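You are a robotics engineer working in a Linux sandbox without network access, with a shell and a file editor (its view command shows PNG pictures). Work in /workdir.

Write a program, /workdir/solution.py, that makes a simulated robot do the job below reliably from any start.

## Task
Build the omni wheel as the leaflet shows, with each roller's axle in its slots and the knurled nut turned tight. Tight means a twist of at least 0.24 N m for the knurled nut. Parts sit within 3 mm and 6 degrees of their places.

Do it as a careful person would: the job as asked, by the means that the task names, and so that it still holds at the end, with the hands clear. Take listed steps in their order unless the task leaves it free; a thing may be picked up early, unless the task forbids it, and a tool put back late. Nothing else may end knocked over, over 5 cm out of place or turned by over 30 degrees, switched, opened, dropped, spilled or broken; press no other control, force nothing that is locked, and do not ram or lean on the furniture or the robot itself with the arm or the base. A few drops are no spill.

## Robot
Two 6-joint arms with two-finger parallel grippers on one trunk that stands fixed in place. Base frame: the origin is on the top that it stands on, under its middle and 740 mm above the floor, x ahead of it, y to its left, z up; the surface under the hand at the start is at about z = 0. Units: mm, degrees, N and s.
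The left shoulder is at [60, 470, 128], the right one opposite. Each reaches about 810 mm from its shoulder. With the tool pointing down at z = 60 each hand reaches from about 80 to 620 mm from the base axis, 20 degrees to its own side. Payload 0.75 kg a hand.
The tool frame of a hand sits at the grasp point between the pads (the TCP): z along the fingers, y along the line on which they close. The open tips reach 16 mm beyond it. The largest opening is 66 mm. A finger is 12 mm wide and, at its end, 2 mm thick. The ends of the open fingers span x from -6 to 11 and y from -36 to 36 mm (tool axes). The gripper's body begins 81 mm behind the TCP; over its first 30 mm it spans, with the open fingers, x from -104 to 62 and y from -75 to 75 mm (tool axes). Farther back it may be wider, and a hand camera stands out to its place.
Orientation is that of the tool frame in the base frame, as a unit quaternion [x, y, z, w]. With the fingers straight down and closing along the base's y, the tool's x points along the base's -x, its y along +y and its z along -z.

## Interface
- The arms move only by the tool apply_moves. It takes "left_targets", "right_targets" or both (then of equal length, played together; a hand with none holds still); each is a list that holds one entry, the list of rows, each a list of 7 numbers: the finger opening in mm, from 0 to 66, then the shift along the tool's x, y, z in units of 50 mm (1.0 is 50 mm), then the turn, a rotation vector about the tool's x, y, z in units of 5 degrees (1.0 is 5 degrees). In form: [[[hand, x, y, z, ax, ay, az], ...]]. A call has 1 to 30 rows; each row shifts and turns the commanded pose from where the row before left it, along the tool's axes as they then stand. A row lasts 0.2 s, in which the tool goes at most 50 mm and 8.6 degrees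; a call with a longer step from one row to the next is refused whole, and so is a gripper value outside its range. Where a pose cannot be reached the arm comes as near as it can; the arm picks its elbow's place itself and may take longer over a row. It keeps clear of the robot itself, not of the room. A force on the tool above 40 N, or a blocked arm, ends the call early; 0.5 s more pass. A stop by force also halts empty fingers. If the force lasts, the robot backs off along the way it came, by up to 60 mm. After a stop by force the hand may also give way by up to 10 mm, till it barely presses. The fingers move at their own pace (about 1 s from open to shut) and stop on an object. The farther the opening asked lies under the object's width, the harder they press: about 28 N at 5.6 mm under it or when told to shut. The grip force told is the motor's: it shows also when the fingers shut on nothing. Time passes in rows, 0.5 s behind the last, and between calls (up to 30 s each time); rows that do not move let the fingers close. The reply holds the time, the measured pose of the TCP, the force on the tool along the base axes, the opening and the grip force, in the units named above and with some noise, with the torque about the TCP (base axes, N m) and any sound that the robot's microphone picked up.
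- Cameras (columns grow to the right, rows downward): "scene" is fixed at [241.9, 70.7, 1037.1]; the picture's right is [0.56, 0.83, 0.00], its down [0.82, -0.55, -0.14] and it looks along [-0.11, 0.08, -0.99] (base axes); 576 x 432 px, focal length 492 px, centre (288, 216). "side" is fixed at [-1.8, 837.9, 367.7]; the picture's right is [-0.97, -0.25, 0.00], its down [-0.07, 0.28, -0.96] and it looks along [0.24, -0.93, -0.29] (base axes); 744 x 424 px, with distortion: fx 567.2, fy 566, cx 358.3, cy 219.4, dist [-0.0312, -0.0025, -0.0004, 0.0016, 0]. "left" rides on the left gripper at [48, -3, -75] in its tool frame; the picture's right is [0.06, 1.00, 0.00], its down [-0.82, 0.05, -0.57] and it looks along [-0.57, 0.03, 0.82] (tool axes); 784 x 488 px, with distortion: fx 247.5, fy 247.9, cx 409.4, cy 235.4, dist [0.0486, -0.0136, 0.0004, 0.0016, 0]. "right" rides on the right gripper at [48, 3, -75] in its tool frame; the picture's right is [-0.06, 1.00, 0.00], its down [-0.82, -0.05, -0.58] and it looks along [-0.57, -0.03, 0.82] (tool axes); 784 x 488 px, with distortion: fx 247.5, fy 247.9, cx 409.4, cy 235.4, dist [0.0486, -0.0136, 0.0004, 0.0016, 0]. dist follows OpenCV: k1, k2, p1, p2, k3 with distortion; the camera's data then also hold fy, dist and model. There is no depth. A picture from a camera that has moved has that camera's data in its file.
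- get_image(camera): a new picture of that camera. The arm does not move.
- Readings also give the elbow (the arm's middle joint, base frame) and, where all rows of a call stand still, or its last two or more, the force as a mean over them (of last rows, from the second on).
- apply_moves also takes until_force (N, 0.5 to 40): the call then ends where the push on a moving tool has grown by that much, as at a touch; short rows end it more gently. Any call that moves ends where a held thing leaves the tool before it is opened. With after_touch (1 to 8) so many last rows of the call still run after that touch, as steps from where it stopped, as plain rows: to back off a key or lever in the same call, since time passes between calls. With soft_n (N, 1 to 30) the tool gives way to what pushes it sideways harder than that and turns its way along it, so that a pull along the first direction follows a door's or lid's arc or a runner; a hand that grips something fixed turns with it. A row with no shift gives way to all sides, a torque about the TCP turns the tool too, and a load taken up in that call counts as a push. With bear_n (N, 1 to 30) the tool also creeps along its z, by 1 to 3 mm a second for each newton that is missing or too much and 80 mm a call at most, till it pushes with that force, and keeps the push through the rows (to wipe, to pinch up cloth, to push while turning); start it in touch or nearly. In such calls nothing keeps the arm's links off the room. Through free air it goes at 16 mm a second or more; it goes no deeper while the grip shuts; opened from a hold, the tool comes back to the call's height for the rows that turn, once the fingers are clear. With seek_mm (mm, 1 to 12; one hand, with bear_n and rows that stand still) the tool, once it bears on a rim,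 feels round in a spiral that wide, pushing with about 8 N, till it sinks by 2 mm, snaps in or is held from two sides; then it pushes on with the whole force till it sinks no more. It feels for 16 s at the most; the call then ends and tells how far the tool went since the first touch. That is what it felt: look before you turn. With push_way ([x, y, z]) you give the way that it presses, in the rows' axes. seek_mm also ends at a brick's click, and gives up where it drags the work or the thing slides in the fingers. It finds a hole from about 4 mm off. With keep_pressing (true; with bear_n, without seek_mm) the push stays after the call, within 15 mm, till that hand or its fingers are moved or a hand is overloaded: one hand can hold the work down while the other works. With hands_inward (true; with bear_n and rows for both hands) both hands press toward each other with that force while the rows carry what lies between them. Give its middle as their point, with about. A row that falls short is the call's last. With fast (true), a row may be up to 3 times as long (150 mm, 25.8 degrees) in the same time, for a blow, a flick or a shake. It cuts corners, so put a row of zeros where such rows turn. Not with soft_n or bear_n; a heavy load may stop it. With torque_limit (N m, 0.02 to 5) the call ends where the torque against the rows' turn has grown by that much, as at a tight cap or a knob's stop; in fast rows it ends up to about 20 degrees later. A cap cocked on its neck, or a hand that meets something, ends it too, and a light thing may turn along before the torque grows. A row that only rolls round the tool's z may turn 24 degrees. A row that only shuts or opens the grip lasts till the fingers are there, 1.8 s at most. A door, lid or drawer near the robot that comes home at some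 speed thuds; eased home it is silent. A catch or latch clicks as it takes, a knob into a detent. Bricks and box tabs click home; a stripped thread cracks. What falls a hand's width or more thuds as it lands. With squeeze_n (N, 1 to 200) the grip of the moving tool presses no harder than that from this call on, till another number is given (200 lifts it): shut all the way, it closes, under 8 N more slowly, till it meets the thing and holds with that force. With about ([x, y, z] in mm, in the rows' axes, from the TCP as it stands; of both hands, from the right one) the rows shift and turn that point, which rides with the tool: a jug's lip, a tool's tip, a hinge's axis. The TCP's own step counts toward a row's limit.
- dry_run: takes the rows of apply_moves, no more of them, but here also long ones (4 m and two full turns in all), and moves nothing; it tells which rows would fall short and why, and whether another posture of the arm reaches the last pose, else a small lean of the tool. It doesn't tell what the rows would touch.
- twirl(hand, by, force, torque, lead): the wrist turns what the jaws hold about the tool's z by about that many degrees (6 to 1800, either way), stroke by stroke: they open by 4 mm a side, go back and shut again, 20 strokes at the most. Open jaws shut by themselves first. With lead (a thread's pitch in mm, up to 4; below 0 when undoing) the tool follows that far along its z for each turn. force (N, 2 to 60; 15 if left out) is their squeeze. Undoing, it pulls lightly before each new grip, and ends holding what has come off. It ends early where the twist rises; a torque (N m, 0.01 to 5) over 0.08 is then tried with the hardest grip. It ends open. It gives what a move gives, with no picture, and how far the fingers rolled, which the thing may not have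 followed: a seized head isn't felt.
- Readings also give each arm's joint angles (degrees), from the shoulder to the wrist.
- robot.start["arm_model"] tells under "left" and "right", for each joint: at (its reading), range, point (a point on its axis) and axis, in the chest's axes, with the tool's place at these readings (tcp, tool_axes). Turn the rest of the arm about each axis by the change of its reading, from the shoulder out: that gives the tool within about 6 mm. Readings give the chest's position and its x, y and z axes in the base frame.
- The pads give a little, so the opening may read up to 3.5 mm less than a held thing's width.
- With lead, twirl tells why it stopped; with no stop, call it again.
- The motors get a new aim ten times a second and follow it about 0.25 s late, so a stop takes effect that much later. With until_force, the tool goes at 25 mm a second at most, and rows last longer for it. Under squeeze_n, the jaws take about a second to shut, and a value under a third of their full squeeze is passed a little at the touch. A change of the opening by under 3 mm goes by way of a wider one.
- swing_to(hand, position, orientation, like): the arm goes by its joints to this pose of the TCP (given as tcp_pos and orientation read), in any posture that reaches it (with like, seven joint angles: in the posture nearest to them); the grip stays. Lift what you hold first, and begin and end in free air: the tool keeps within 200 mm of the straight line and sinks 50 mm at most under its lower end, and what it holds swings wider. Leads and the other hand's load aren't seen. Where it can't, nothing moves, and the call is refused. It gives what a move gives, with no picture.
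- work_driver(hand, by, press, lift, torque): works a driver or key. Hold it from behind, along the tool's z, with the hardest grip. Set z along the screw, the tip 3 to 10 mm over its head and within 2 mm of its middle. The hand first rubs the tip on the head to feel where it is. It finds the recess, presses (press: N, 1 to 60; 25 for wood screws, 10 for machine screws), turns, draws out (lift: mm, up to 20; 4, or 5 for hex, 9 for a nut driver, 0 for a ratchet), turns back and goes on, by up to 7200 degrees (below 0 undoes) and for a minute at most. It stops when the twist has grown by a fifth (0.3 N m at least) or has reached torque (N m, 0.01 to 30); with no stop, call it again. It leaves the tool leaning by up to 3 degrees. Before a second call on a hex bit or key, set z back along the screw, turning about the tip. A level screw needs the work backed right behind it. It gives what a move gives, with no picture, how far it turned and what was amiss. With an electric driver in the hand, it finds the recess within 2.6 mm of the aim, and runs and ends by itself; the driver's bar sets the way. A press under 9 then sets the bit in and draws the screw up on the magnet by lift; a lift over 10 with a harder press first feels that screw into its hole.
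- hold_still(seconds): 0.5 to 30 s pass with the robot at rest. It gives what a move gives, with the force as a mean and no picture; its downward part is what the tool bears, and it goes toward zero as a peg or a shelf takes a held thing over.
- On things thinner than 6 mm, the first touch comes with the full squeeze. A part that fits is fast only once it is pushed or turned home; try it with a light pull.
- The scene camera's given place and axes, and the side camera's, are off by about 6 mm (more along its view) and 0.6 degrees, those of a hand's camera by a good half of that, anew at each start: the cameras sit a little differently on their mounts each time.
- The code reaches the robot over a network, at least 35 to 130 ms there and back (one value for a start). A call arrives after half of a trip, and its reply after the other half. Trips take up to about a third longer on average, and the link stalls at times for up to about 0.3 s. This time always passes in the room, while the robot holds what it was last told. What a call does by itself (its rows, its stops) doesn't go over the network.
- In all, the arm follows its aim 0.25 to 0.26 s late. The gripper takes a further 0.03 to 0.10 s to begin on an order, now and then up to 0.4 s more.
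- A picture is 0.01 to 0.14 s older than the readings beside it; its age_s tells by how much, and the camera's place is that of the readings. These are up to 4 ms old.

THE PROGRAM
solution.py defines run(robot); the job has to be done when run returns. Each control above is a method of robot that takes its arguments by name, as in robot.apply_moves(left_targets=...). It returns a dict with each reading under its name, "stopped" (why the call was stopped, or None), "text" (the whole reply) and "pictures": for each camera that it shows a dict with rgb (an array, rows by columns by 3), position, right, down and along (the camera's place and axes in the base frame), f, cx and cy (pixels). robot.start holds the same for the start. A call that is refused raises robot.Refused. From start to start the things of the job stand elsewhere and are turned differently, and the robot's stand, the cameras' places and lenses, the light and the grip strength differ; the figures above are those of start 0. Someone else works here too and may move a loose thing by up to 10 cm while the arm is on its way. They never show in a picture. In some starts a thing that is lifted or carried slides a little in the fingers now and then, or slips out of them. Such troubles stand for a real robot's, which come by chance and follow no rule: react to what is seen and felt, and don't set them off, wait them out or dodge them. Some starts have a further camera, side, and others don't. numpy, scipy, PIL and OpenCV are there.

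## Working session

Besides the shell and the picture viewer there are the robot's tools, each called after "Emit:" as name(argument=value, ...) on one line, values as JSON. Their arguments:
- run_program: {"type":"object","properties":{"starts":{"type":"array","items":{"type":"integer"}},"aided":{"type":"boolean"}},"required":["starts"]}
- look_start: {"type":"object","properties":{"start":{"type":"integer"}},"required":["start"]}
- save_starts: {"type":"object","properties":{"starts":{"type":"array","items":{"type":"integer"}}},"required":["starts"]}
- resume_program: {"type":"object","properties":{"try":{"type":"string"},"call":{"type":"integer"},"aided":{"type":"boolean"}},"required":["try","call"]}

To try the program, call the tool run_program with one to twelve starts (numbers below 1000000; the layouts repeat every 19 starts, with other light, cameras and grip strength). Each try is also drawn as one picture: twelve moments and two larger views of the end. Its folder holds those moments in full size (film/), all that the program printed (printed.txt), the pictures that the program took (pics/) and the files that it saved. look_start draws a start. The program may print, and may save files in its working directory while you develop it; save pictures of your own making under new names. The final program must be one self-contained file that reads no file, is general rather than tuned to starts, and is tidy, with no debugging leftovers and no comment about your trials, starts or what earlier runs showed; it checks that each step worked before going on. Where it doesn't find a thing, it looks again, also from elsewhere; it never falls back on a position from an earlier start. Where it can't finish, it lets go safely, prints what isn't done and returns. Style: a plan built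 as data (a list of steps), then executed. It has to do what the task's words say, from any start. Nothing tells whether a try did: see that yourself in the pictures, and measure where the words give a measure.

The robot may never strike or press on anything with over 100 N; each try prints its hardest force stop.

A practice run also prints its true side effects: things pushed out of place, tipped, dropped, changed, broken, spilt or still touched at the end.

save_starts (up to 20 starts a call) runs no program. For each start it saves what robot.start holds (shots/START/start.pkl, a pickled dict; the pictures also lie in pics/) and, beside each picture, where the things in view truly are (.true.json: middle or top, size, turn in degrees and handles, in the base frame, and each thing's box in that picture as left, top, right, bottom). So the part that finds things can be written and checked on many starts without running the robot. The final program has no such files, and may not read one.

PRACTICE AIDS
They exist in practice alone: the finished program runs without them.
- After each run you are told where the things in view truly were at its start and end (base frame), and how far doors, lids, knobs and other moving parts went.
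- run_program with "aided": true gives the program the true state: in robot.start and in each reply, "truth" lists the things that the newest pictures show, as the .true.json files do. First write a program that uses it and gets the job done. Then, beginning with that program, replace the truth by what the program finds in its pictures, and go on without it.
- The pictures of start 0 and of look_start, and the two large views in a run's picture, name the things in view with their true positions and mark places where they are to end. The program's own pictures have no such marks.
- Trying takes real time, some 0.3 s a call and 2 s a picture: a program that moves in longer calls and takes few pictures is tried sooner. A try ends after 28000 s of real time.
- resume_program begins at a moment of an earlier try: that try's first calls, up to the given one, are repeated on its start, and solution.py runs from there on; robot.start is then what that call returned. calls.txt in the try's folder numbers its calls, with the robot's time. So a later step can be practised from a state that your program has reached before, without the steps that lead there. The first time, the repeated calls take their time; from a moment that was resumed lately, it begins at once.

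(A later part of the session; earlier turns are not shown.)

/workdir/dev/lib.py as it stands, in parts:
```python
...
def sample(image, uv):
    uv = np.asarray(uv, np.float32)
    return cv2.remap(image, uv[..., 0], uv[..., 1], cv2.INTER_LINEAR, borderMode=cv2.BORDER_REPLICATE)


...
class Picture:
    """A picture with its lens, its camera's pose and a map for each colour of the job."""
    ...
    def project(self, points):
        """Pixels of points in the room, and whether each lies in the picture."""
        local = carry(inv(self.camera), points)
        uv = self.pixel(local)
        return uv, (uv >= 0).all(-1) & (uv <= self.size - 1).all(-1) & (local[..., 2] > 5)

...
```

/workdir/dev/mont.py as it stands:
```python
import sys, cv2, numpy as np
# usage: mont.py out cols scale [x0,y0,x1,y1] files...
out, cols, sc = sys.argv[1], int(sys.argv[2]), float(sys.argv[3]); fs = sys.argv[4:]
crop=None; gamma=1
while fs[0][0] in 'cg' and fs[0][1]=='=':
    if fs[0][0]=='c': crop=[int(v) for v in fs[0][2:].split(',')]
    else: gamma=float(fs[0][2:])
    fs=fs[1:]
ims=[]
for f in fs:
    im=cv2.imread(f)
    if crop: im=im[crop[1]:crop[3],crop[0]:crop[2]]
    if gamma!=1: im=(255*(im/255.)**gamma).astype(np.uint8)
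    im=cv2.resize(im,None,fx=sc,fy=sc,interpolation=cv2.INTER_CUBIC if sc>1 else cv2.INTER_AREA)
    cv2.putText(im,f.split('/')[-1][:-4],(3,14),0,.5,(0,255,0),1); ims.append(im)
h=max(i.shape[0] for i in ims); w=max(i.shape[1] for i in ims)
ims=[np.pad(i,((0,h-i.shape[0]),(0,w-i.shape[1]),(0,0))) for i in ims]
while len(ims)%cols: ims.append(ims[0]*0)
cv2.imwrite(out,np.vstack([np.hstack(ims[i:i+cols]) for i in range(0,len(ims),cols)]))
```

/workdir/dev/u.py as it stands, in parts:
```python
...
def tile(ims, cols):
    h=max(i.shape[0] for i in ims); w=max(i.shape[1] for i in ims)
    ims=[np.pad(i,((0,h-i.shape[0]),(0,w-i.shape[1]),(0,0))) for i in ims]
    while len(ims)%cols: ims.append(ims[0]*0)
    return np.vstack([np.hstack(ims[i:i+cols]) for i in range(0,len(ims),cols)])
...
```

Emit:
run_program(starts=[19,20,21,22,24,25,27,29,31,34], aided=true)

```text
start 19: the program ran to its end; ended at 40 s after 23 calls; force stops 0; side effects: none; picture: runs/023_start19/film.png
truly, at the start (base frame, mm): lower hub middle [173.0, -14.0, 23.0], turned 20.0 degrees; roller middle [246.0, 99.0, 12.0], turned 168.0 degrees; roller middle [333.0, 134.0, 12.0], turned -76.0 degrees; roller middle [58.0, 248.0, 12.0], turned -45.0 degrees; roller middle [200.0, 345.0, 12.0], turned 179.0 degrees; roller middle [18.0, 170.0, 12.0], turned 122.0 degrees; roller middle [381.0, 285.0, 12.0], turned -131.0 degrees; upper hub middle [257.0, -190.0, 10.0], turned -1.0 degrees; knurled nut middle [184.0, -312.0, 8.0], turned 109.0 degrees; leaflet middle [477.0, -19.0, 133.0], turned -95.0 degrees; roller holder middle [205.0, 230.0, 10.0], turned -90.0 degrees; parts bin middle [490.0, 500.0, 63.0], turned -90.0 degrees
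truly, at the end (base frame, mm): lower hub middle [173.0, -14.0, 23.0], turned 20.0 degrees; roller middle [246.0, 99.0, 12.0], turned 168.0 degrees; roller middle [333.0, 134.0, 12.0], turned -76.0 degrees; roller middle [58.0, 248.0, 12.0], turned -45.0 degrees; roller middle [200.0, 345.0, 12.0], turned 179.0 degrees; roller middle [18.0, 170.0, 12.0], turned 122.0 degrees; roller middle [381.0, 285.0, 12.0], turned -131.0 degrees; upper hub middle [257.0, -190.0, 10.0], turned -1.0 degrees; knurled nut middle [184.0, -312.0, 8.0], turned 109.0 degrees; parts bin middle [490.0, 500.0, 63.0], turned -90.0 degrees; roller holder middle [205.0, 230.0, 10.0], turned -90.0 degrees; tape measure middle [540.0, -440.0, 33.0], turned -65.0 degrees

start 20: the program ran to its end; ended at 58 s after 31 calls; force stops 0; side effects: none; picture: runs/023_start20/film.png
truly, at the start (base frame, mm): lower hub middle [203.0, -40.0, 23.0], turned -103.0 degrees; roller middle [91.0, -19.0, 12.0], turned -121.0 degrees; roller middle [281.0, 262.0, 19.0], turned 75.0 degrees; roller middle [216.0, 101.0, 12.0], turned 55.0 degrees; roller middle [397.0, 234.0, 12.0], turned 166.0 degrees; roller middle [98.0, 221.0, 12.0], turned 19.0 degrees; roller middle [384.0, 286.0, 12.0], turned 176.0 degrees; upper hub middle [138.0, -259.0, 10.0], turned 74.0 degrees; knurled nut middle [259.0, -351.0, 8.0], turned 108.0 degrees; roller holder middle [255.0, 230.0, 10.0], turned -90.0 degrees; leaflet middle [491.0, -48.0, 133.0], turned -91.0 degrees; parts bin middle [540.0, 500.0, 63.0], turned -90.0 degrees
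truly, at the end (base frame, mm): lower hub middle [203.0, -40.0, 23.0], turned -103.0 degrees; roller middle [91.0, -19.0, 12.0], turned -121.0 degrees; roller middle [281.0, 262.0, 19.0], turned 75.0 degrees; roller middle [216.0, 101.0, 12.0], turned 55.0 degrees; roller middle [397.0, 234.0, 12.0], turned 166.0 degrees; roller middle [98.0, 221.0, 12.0], turned 19.0 degrees; roller middle [384.0, 286.0, 12.0], turned 176.0 degrees; upper hub middle [138.0, -259.0, 10.0], turned 74.0 degrees; knurled nut middle [259.0, -351.0, 8.0], turned 108.0 degrees; roller holder middle [255.0, 230.0, 10.0], turned -90.0 degrees; parts bin middle [540.0, 500.0, 63.0], turned -90.0 degrees; leaflet middle [491.0, -48.0, 133.0], turned -91.0 degrees; tape measure middle [590.0, -440.0, 33.0], turned -65.0 degrees

start 21: the program ran to its end; ended at 39 s after 23 calls; force stops 0; side effects: none; picture: runs/023_start21/film.png
truly, at the start (base frame, mm): lower hub middle [347.0, -62.0, 23.0], turned 108.0 degrees; roller middle [446.0, 269.0, 12.0], turned 28.0 degrees; roller middle [306.0, 107.0, 12.0], turned -14.0 degrees; roller middle [130.0, 34.0, 12.0], turned 57.0 degrees; roller middle [154.0, 261.0, 12.0], turned -12.0 degrees; roller middle [228.0, -30.0, 12.0], turned 167.0 degrees; roller middle [433.0, 109.0, 12.0], turned -15.0 degrees; upper hub middle [82.0, -176.0, 10.0], turned 75.0 degrees; knurled nut middle [347.0, -226.0, 8.0], turned -155.0 degrees; roller holder middle [305.0, 230.0, 10.0], turned -90.0 degrees; leaflet middle [580.0, -25.0, 133.0], turned -87.0 degrees
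truly, at the end (base frame, mm): lower hub middle [347.0, -62.0, 23.0], turned 108.0 degrees; roller middle [446.0, 269.0, 12.0], turned 28.0 degrees; roller middle [306.0, 107.0, 12.0], turned -14.0 degrees; roller middle [130.0, 34.0, 12.0], turned 57.0 degrees; roller middle [154.0, 261.0, 12.0], turned -12.0 degrees; roller middle [228.0, -30.0, 12.0], turned 167.0 degrees; roller middle [433.0, 109.0, 12.0], turned -15.0 degrees; upper hub middle [82.0, -176.0, 10.0], turned 75.0 degrees; knurled nut middle [347.0, -226.0, 8.0], turned -155.0 degrees; roller holder middle [305.0, 230.0, 10.0], turned -90.0 degrees; parts bin middle [590.0, 500.0, 63.0], turned -90.0 degrees; tape measure middle [640.0, -440.0, 33.0], turned -65.0 degrees

start 22: the program ran to its end; ended at 35 s after 23 calls; force stops 0; side effects: none; picture: runs/023_start22/film.png
truly, at the start (base frame, mm): lower hub middle [150.0, 16.0, 23.0], turned -85.0 degrees; roller middle [99.0, 146.0, 12.0], turned -163.0 degrees; roller middle [18.0, 307.0, 12.0], turned -164.0 degrees; roller middle [-51.0, 155.0, 12.0], turned 124.0 degrees; roller middle [253.0, 66.0, 12.0], turned -75.0 degrees; roller middle [266.0, 215.0, 12.0], turned 15.0 degrees; roller middle [240.0, 334.0, 12.0], turned -118.0 degrees; upper hub middle [190.0, -189.0, 10.0], turned -36.0 degrees; knurled nut middle [16.0, -125.0, 8.0], turned -103.0 degrees; tape measure middle [490.0, -440.0, 33.0], turned -65.0 degrees; parts bin middle [440.0, 500.0, 63.0], turned -90.0 degrees; roller holder middle [155.0, 230.0, 10.0], turned -90.0 degrees
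truly, at the end (base frame, mm): lower hub middle [150.0, 16.0, 23.0], turned -85.0 degrees; roller middle [99.0, 146.0, 12.0], turned -163.0 degrees; roller middle [18.0, 307.0, 12.0], turned -164.0 degrees; roller middle [-51.0, 155.0, 12.0], turned 124.0 degrees; roller middle [253.0, 66.0, 12.0], turned -75.0 degrees; roller middle [266.0, 215.0, 12.0], turned 15.0 degrees; roller middle [240.0, 334.0, 12.0], turned -118.0 degrees; upper hub middle [190.0, -189.0, 10.0], turned -36.0 degrees; knurled nut middle [16.0, -125.0, 8.0], turned -103.0 degrees; parts bin middle [440.0, 500.0, 63.0], turned -90.0 degrees; tape measure middle [490.0, -440.0, 33.0], turned -65.0 degrees; roller holder middle [155.0, 230.0, 10.0], turned -90.0 degrees

start 24: the program ran to its end; ended at 39 s after 23 calls; force stops 0; side effects: none; picture: runs/023_start24/film.png
truly, at the start (base frame, mm): lower hub middle [266.0, -76.0, 23.0], turned -110.0 degrees; roller middle [95.0, -93.0, 12.0], turned -102.0 degrees; roller middle [375.0, 11.0, 12.0], turned -82.0 degrees; roller middle [108.0, 141.0, 12.0], turned -29.0 degrees; roller middle [360.0, -287.0, 12.0], turned 176.0 degrees; roller middle [401.0, 263.0, 12.0], turned 57.0 degrees; roller middle [332.0, 238.0, 12.0], turned -156.0 degrees; upper hub middle [210.0, -348.0, 10.0], turned -13.0 degrees; knurled nut middle [388.0, -88.0, 8.0], turned -138.0 degrees; roller holder middle [305.0, 130.0, 10.0], turned -90.0 degrees; leaflet middle [569.0, -66.0, 133.0], turned -94.0 degrees; parts bin middle [590.0, 400.0, 63.0], turned -90.0 degrees
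truly, at the end (base frame, mm): lower hub middle [266.0, -76.0, 23.0], turned -110.0 degrees; roller middle [95.0, -93.0, 12.0], turned -102.0 degrees; roller middle [375.0, 11.0, 12.0], turned -82.0 degrees; roller middle [108.0, 141.0, 12.0], turned -29.0 degrees; roller middle [360.0, -287.0, 12.0], turned 176.0 degrees; roller middle [401.0, 263.0, 12.0], turned 57.0 degrees; roller middle [332.0, 238.0, 12.0], turned -156.0 degrees; upper hub middle [210.0, -348.0, 10.0], turned -13.0 degrees; knurled nut middle [388.0, -88.0, 8.0], turned -138.0 degrees; parts bin middle [590.0, 400.0, 63.0], turned -90.0 degrees; roller holder middle [305.0, 130.0, 10.0], turned -90.0 degrees; tape measure middle [640.0, -540.0, 33.0], turned -65.0 degrees

start 25: the program ran to its end; ended at 39 s after 23 calls; force stops 0; side effects: none; picture: runs/023_start25/film.png
truly, at the start (base frame, mm): lower hub middle [209.0, 72.0, 23.0], turned -5.0 degrees; roller middle [65.0, 237.0, 12.0], turned -176.0 degrees; roller middle [296.0, 182.0, 12.0], turned 156.0 degrees; roller middle [230.0, 392.0, 11.0], turned 151.0 degrees; roller middle [88.0, 153.0, 12.0], turned -30.0 degrees; roller middle [371.0, 217.0, 12.0], turned 130.0 degrees; roller middle [431.0, 243.0, 12.0], turned -101.0 degrees; upper hub middle [213.0, -141.0, 10.0], turned -61.0 degrees; knurled nut middle [287.0, -357.0, 8.0], turned 1.0 degrees; leaflet middle [525.0, -48.0, 133.0], turned -80.0 degrees; roller holder middle [255.0, 280.0, 10.0], turned -90.0 degrees
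truly, at the end (base frame, mm): lower hub middle [209.0, 72.0, 23.0], turned -5.0 degrees; roller middle [65.0, 237.0, 12.0], turned -176.0 degrees; roller middle [296.0, 182.0, 12.0], turned 156.0 degrees; roller middle [230.0, 392.0, 11.0], turned 151.0 degrees; roller middle [88.0, 153.0, 12.0], turned -30.0 degrees; roller middle [371.0, 217.0, 12.0], turned 130.0 degrees; roller middle [431.0, 243.0, 12.0], turned -101.0 degrees; upper hub middle [213.0, -141.0, 10.0], turned -61.0 degrees; knurled nut middle [287.0, -357.0, 8.0], turned 1.0 degrees; roller holder middle [255.0, 280.0, 10.0], turned -90.0 degrees; parts bin middle [540.0, 550.0, 63.0], turned -90.0 degrees; tape measure middle [590.0, -390.0, 33.0], turned -65.0 degrees

start 27: the program ran to its end; ended at 55 s after 30 calls; force stops 0; side effects: none; picture: runs/023_start27/film.png
truly, at the start (base frame, mm): lower hub middle [243.0, -57.0, 23.0], turned 2.0 degrees; roller middle [80.0, -20.0, 12.0], turned -94.0 degrees; roller middle [356.0, 270.0, 12.0], turned -165.0 degrees; roller middle [227.0, 263.0, 12.0], turned -81.0 degrees; roller middle [313.0, 199.0, 12.0], turned 46.0 degrees; roller middle [44.0, 226.0, 19.0], turned -121.0 degrees; roller middle [214.0, 174.0, 12.0], turned -43.0 degrees; upper hub middle [240.0, -260.0, 10.0], turned 63.0 degrees; knurled nut middle [108.0, -346.0, 8.0], turned 128.0 degrees; leaflet middle [463.0, -65.0, 133.0], turned -88.0 degrees; roller holder middle [91.0, 197.0, 10.0], turned -86.0 degrees; parts bin middle [490.0, 450.0, 63.0], turned -90.0 degrees
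truly, at the end (base frame, mm): lower hub middle [243.0, -57.0, 23.0], turned 2.0 degrees; roller middle [80.0, -20.0, 12.0], turned -94.0 degrees; roller middle [356.0, 270.0, 12.0], turned -165.0 degrees; roller middle [227.0, 263.0, 12.0], turned -81.0 degrees; roller middle [313.0, 199.0, 12.0], turned 46.0 degrees; roller middle [44.0, 226.0, 19.0], turned -121.0 degrees; roller middle [214.0, 174.0, 12.0], turned -43.0 degrees; upper hub middle [240.0, -260.0, 10.0], turned 63.0 degrees; knurled nut middle [108.0, -346.0, 8.0], turned 128.0 degrees; roller holder middle [91.0, 197.0, 10.0], turned -86.0 degrees; tape measure middle [540.0, -490.0, 33.0], turned -65.0 degrees

start 29: the program ran to its end; ended at 57 s after 30 calls; force stops 0; side effects: none; picture: runs/023_start29/film.png
truly, at the start (base frame, mm): lower hub middle [194.0, -27.0, 23.0], turned -135.0 degrees; roller middle [389.0, 184.0, 12.0], turned 121.0 degrees; roller middle [248.0, 285.0, 12.0], turned -162.0 degrees; roller middle [204.0, 148.0, 17.0], turned 32.0 degrees; roller middle [48.0, 234.0, 12.0], turned -38.0 degrees; roller middle [422.0, 251.0, 12.0], turned 26.0 degrees; roller middle [130.0, 143.0, 12.0], turned 96.0 degrees; upper hub middle [253.0, -263.0, 10.0], turned -141.0 degrees; knurled nut middle [55.0, -168.0, 8.0], turned 67.0 degrees; roller holder middle [255.0, 180.0, 10.0], turned -90.0 degrees; leaflet middle [501.0, -128.0, 133.0], turned -81.0 degrees; parts bin middle [540.0, 450.0, 63.0], turned -90.0 degrees
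truly, at the end (base frame, mm): lower hub middle [194.0, -27.0, 23.0], turned -135.0 degrees; roller middle [389.0, 184.0, 12.0], turned 121.0 degrees; roller middle [248.0, 285.0, 12.0], turned -162.0 degrees; roller middle [204.0, 148.0, 17.0], turned 32.0 degrees; roller middle [48.0, 234.0, 12.0], turned -38.0 degrees; roller middle [422.0, 251.0, 12.0], turned 26.0 degrees; roller middle [130.0, 143.0, 12.0], turned 96.0 degrees; upper hub middle [253.0, -263.0, 10.0], turned -141.0 degrees; knurled nut middle [55.0, -168.0, 8.0], turned 67.0 degrees; roller holder middle [255.0, 180.0, 10.0], turned -90.0 degrees; leaflet middle [501.0, -128.0, 133.0], turned -81.0 degrees; tape measure middle [590.0, -490.0, 33.0], turned -65.0 degrees

start 31: the program ran to its end; ended at 41 s after 23 calls; force stops 0; side effects: none; picture: runs/023_start31/film.png
truly, at the start (base frame, mm): lower hub middle [252.0, 77.0, 23.0], turned -87.0 degrees; roller middle [104.0, 341.0, 12.0], turned 91.0 degrees; roller middle [368.0, 73.0, 12.0], turned -172.0 degrees; roller middle [360.0, 124.0, 12.0], turned -153.0 degrees; roller middle [125.0, 172.0, 12.0], turned -53.0 degrees; roller middle [172.0, 373.0, 12.0], turned -85.0 degrees; roller middle [494.0, 308.0, 12.0], turned 95.0 degrees; upper hub middle [257.0, -146.0, 10.0], turned 158.0 degrees; knurled nut middle [58.0, -265.0, 8.0], turned -12.0 degrees; leaflet middle [537.0, -10.0, 133.0], turned -95.0 degrees; roller holder middle [255.0, 280.0, 10.0], turned -90.0 degrees
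truly, at the end (base frame, mm): lower hub middle [252.0, 77.0, 23.0], turned -87.0 degrees; roller middle [104.0, 341.0, 12.0], turned 91.0 degrees; roller middle [368.0, 73.0, 12.0], turned -172.0 degrees; roller middle [360.0, 124.0, 12.0], turned -153.0 degrees; roller middle [125.0, 172.0, 12.0], turned -53.0 degrees; roller middle [172.0, 373.0, 12.0], turned -85.0 degrees; roller middle [494.0, 308.0, 12.0], turned 95.0 degrees; upper hub middle [257.0, -146.0, 10.0], turned 158.0 degrees; knurled nut middle [58.0, -265.0, 8.0], turned -12.0 degrees; roller holder middle [255.0, 280.0, 10.0], turned -90.0 degrees; parts bin middle [540.0, 550.0, 63.0], turned -90.0 degrees; tape measure middle [590.0, -390.0, 33.0], turned -65.0 degrees

start 34: the program ran to its end; ended at 60 s after 31 calls; force stops 0; side effects: none; picture: runs/023_start34/film.png
truly, at the start (base frame, mm): lower hub middle [364.0, -10.0, 23.0], turned 20.0 degrees; roller middle [212.0, 102.0, 12.0], turned -135.0 degrees; roller middle [265.0, 263.0, 17.0], turned 26.0 degrees; roller middle [376.0, 344.0, 12.0], turned -156.0 degrees; roller middle [458.0, 273.0, 12.0], turned 98.0 degrees; roller middle [418.0, 164.0, 12.0], turned 9.0 degrees; roller middle [120.0, 277.0, 12.0], turned 153.0 degrees; upper hub middle [154.0, -130.0, 10.0], turned -141.0 degrees; knurled nut middle [393.0, -280.0, 8.0], turned -116.0 degrees; roller holder middle [305.0, 230.0, 10.0], turned -90.0 degrees; leaflet middle [591.0, -46.0, 133.0], turned -89.0 degrees
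truly, at the end (base frame, mm): lower hub middle [364.0, -10.0, 23.0], turned 20.0 degrees; roller middle [212.0, 102.0, 12.0], turned -135.0 degrees; roller middle [265.0, 263.0, 17.0], turned 26.0 degrees; roller middle [376.0, 344.0, 12.0], turned -156.0 degrees; roller middle [458.0, 273.0, 12.0], turned 98.0 degrees; roller middle [418.0, 164.0, 12.0], turned 9.0 degrees; roller middle [120.0, 277.0, 12.0], turned 153.0 degrees; upper hub middle [154.0, -130.0, 10.0], turned -141.0 degrees; knurled nut middle [393.0, -280.0, 8.0], turned -116.0 degrees; roller holder middle [305.0, 230.0, 10.0], turned -90.0 degrees; parts bin middle [590.0, 500.0, 63.0], turned -90.0 degrees; tape measure middle [640.0, -440.0, 33.0], turned -65.0 degrees; leaflet middle [591.0, -46.0, 133.0], turned -89.0 degrees
```

```bash
cd /workdir && python3 dev/mont.py v/a.png 4 0.8 runs/023_start*/pics/*scene.png 2>&1 | tail -1; ls runs/023_start20/pics; python3 - <<'EOF'
import pickle,cv2,numpy as np,sys
sys.path.insert(0,'dev')
from u import *
ims=[];sc=[]
for s in (20,27,29,34):
    for l in pickle.load(open(f'runs/023_start{s}/log.pkl','rb')):
        if l[0]=='holder': ims.append(cv2.resize(l[2]['rgb'][0:260,230:590,::-1],None,fx=1.6,fy=1.6,interpolation=cv2.INTER_CUBIC))
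cv2.imwrite('v/b.png',tile(ims[0:2]+ims[3:5]+ims[6:8]+ims[9:11]+ims[2::3][:1],3))
for s in (19,20,21,22,24,25,27,29,31,34):
    sc.append(pickle.load(open(f'runs/023_start{s}/log.pkl','rb'))[0][2]['rgb'][...,::-1])
cv2.imwrite('v/a.png',cv2.resize(tile(sc,4),None,fx=.8,fy=.8,interpolation=cv2.INTER_AREA))
EOF
```

```text
000_left.json
000_left.png
000_right.json
000_right.png
000_scene.json
000_scene.png
000_side.json
000_side.png
006_scene.json
006_scene.png
007_left.json
007_left.png
009_left.json
009_left.png
012_left.json
012_left.png
014_left.json
014_left.png
017_left.json
017_left.png
018_right.json
018_right.png
020_right.json
020_right.png
023_right.json
023_right.png
025_right.json
025_right.png
028_right.json
028_right.png
032_left.json
032_left.png
036_left.json
036_left.png
038_left.json
038_left.png
```

View /workdir/v/a.png

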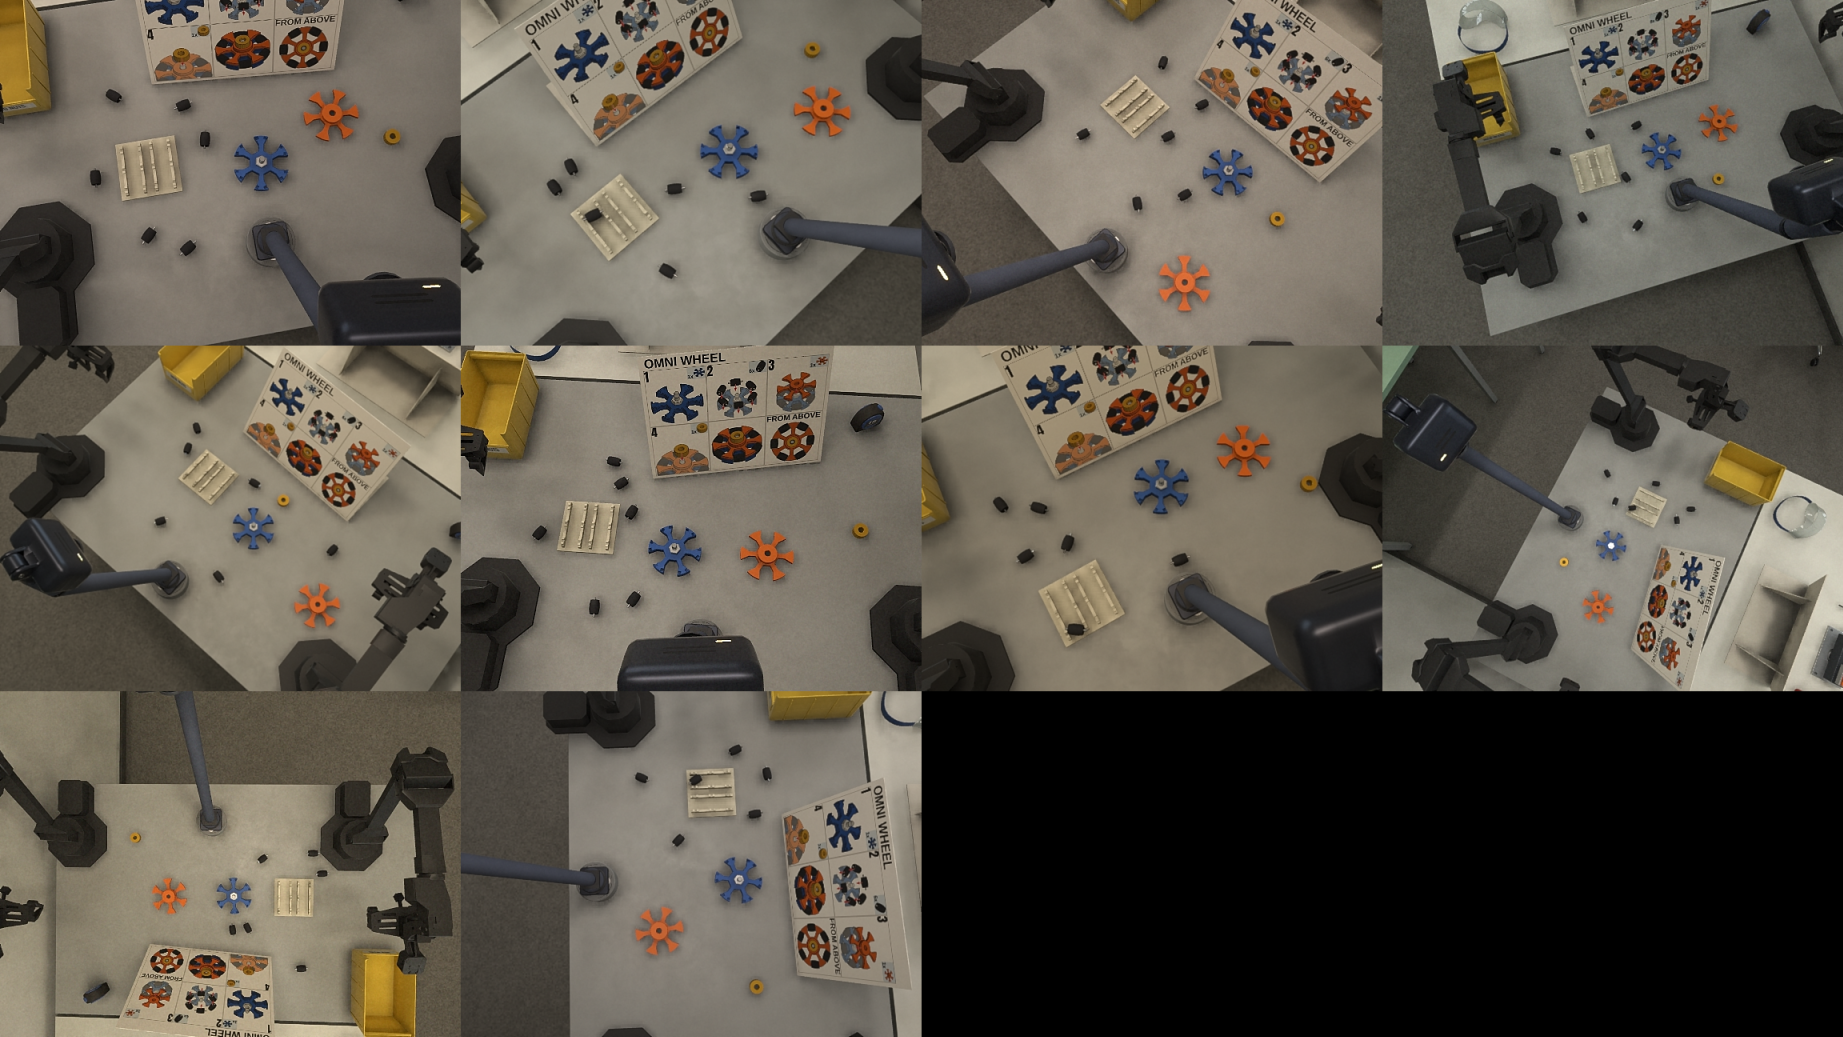

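View /workdir/v/b.png

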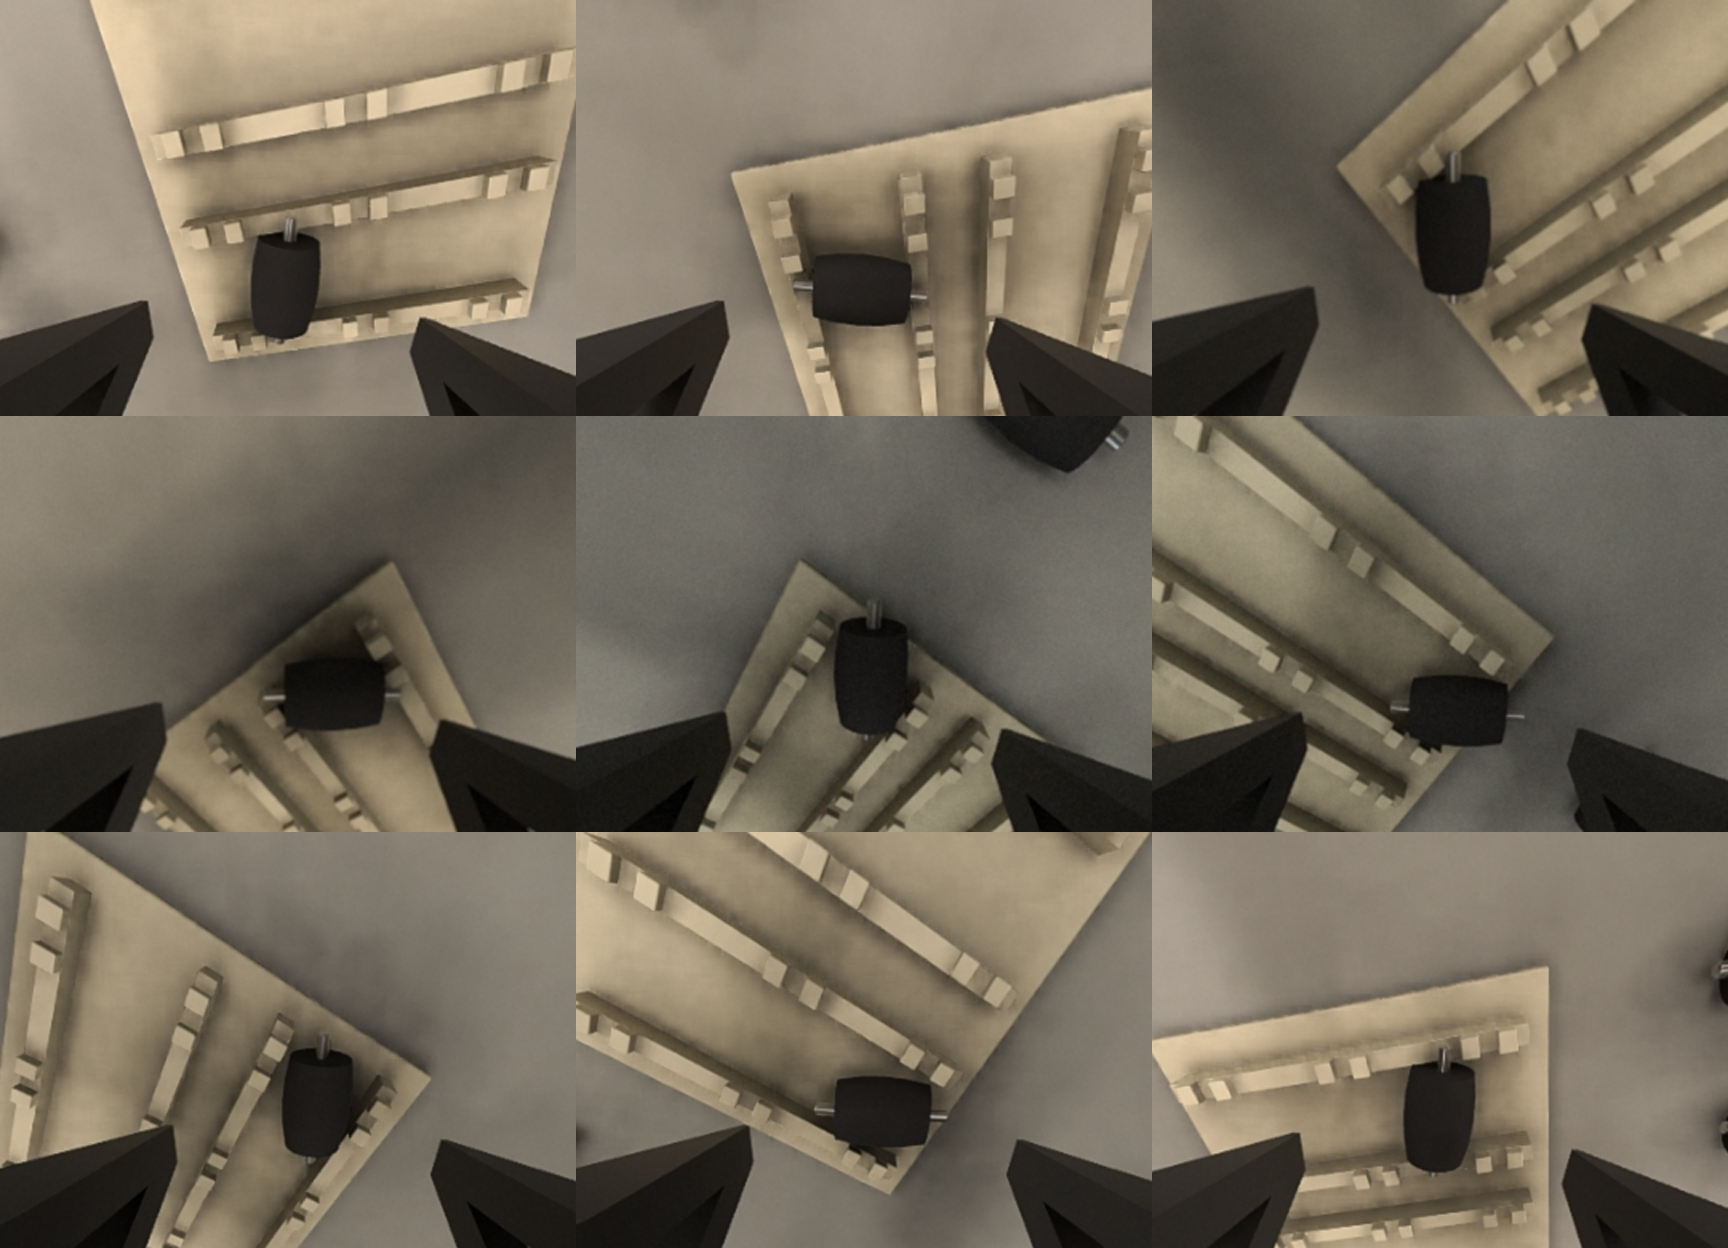

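```bash
cd /workdir
cat > dev/pole.py <<'EOF'
from u import *
def rect(pic,o,u,v,nu,nv,res=.7):
    a,b=np.meshgrid(np.arange(0,nu,res),np.arange(0,nv,res))
    P=np.array(o)+a[...,None]*np.array(u)+b[...,None]*np.array(v)
    im=sample(pic.image,pic.project(P)[0]); im=(255*(im/255)**.55).astype(np.uint8)[...,::-1].copy()
    for k in range(0,nu,20): im[::4,int(k/res)]=(0,255,0) if k%100 else (0,0,255)
    for k in range(0,nv,20): im[int(k/res),::4]=(0,255,0) if k%100 else (0,0,255)
    return im
ims=[]
for st in (1,8,16,5):
    S=pickle.load(open(f'../shots/{st}/start.pkl','rb')); pic=Picture(S['pictures']['side']); print(pic.camera[:3,3])
    ims.append(rect(pic,(100,0,300),(-1,0,0),(0,0,-1),300,320))
for st in (8,11):
    S=pickle.load(open(f'../shots/{st}/start.pkl','rb')); pic=Picture(S['pictures']['side'])
    ims.append(rect(pic,(160,-470,300),(-1,0,0),(0,0,-1),300,320))
for s,y in ((19,670),(31,-270)):
    pic=Picture(pickle.load(open(f'../runs/023_start{s}/log.pkl','rb'))[0][2])
    ims.append(rect(pic,(160,y-50,5),(-1,0,0),(0,-1,0),300,320))
cv2.imwrite('../v/a.png',tile(ims,4))
EOF
cd dev && python3 pole.py
```

```text
[447.9 769.7 307.5]
[-419.2  531.3  362.6]
[169.2 844.7 414.4]
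[140.7 766.8 343. ]
```

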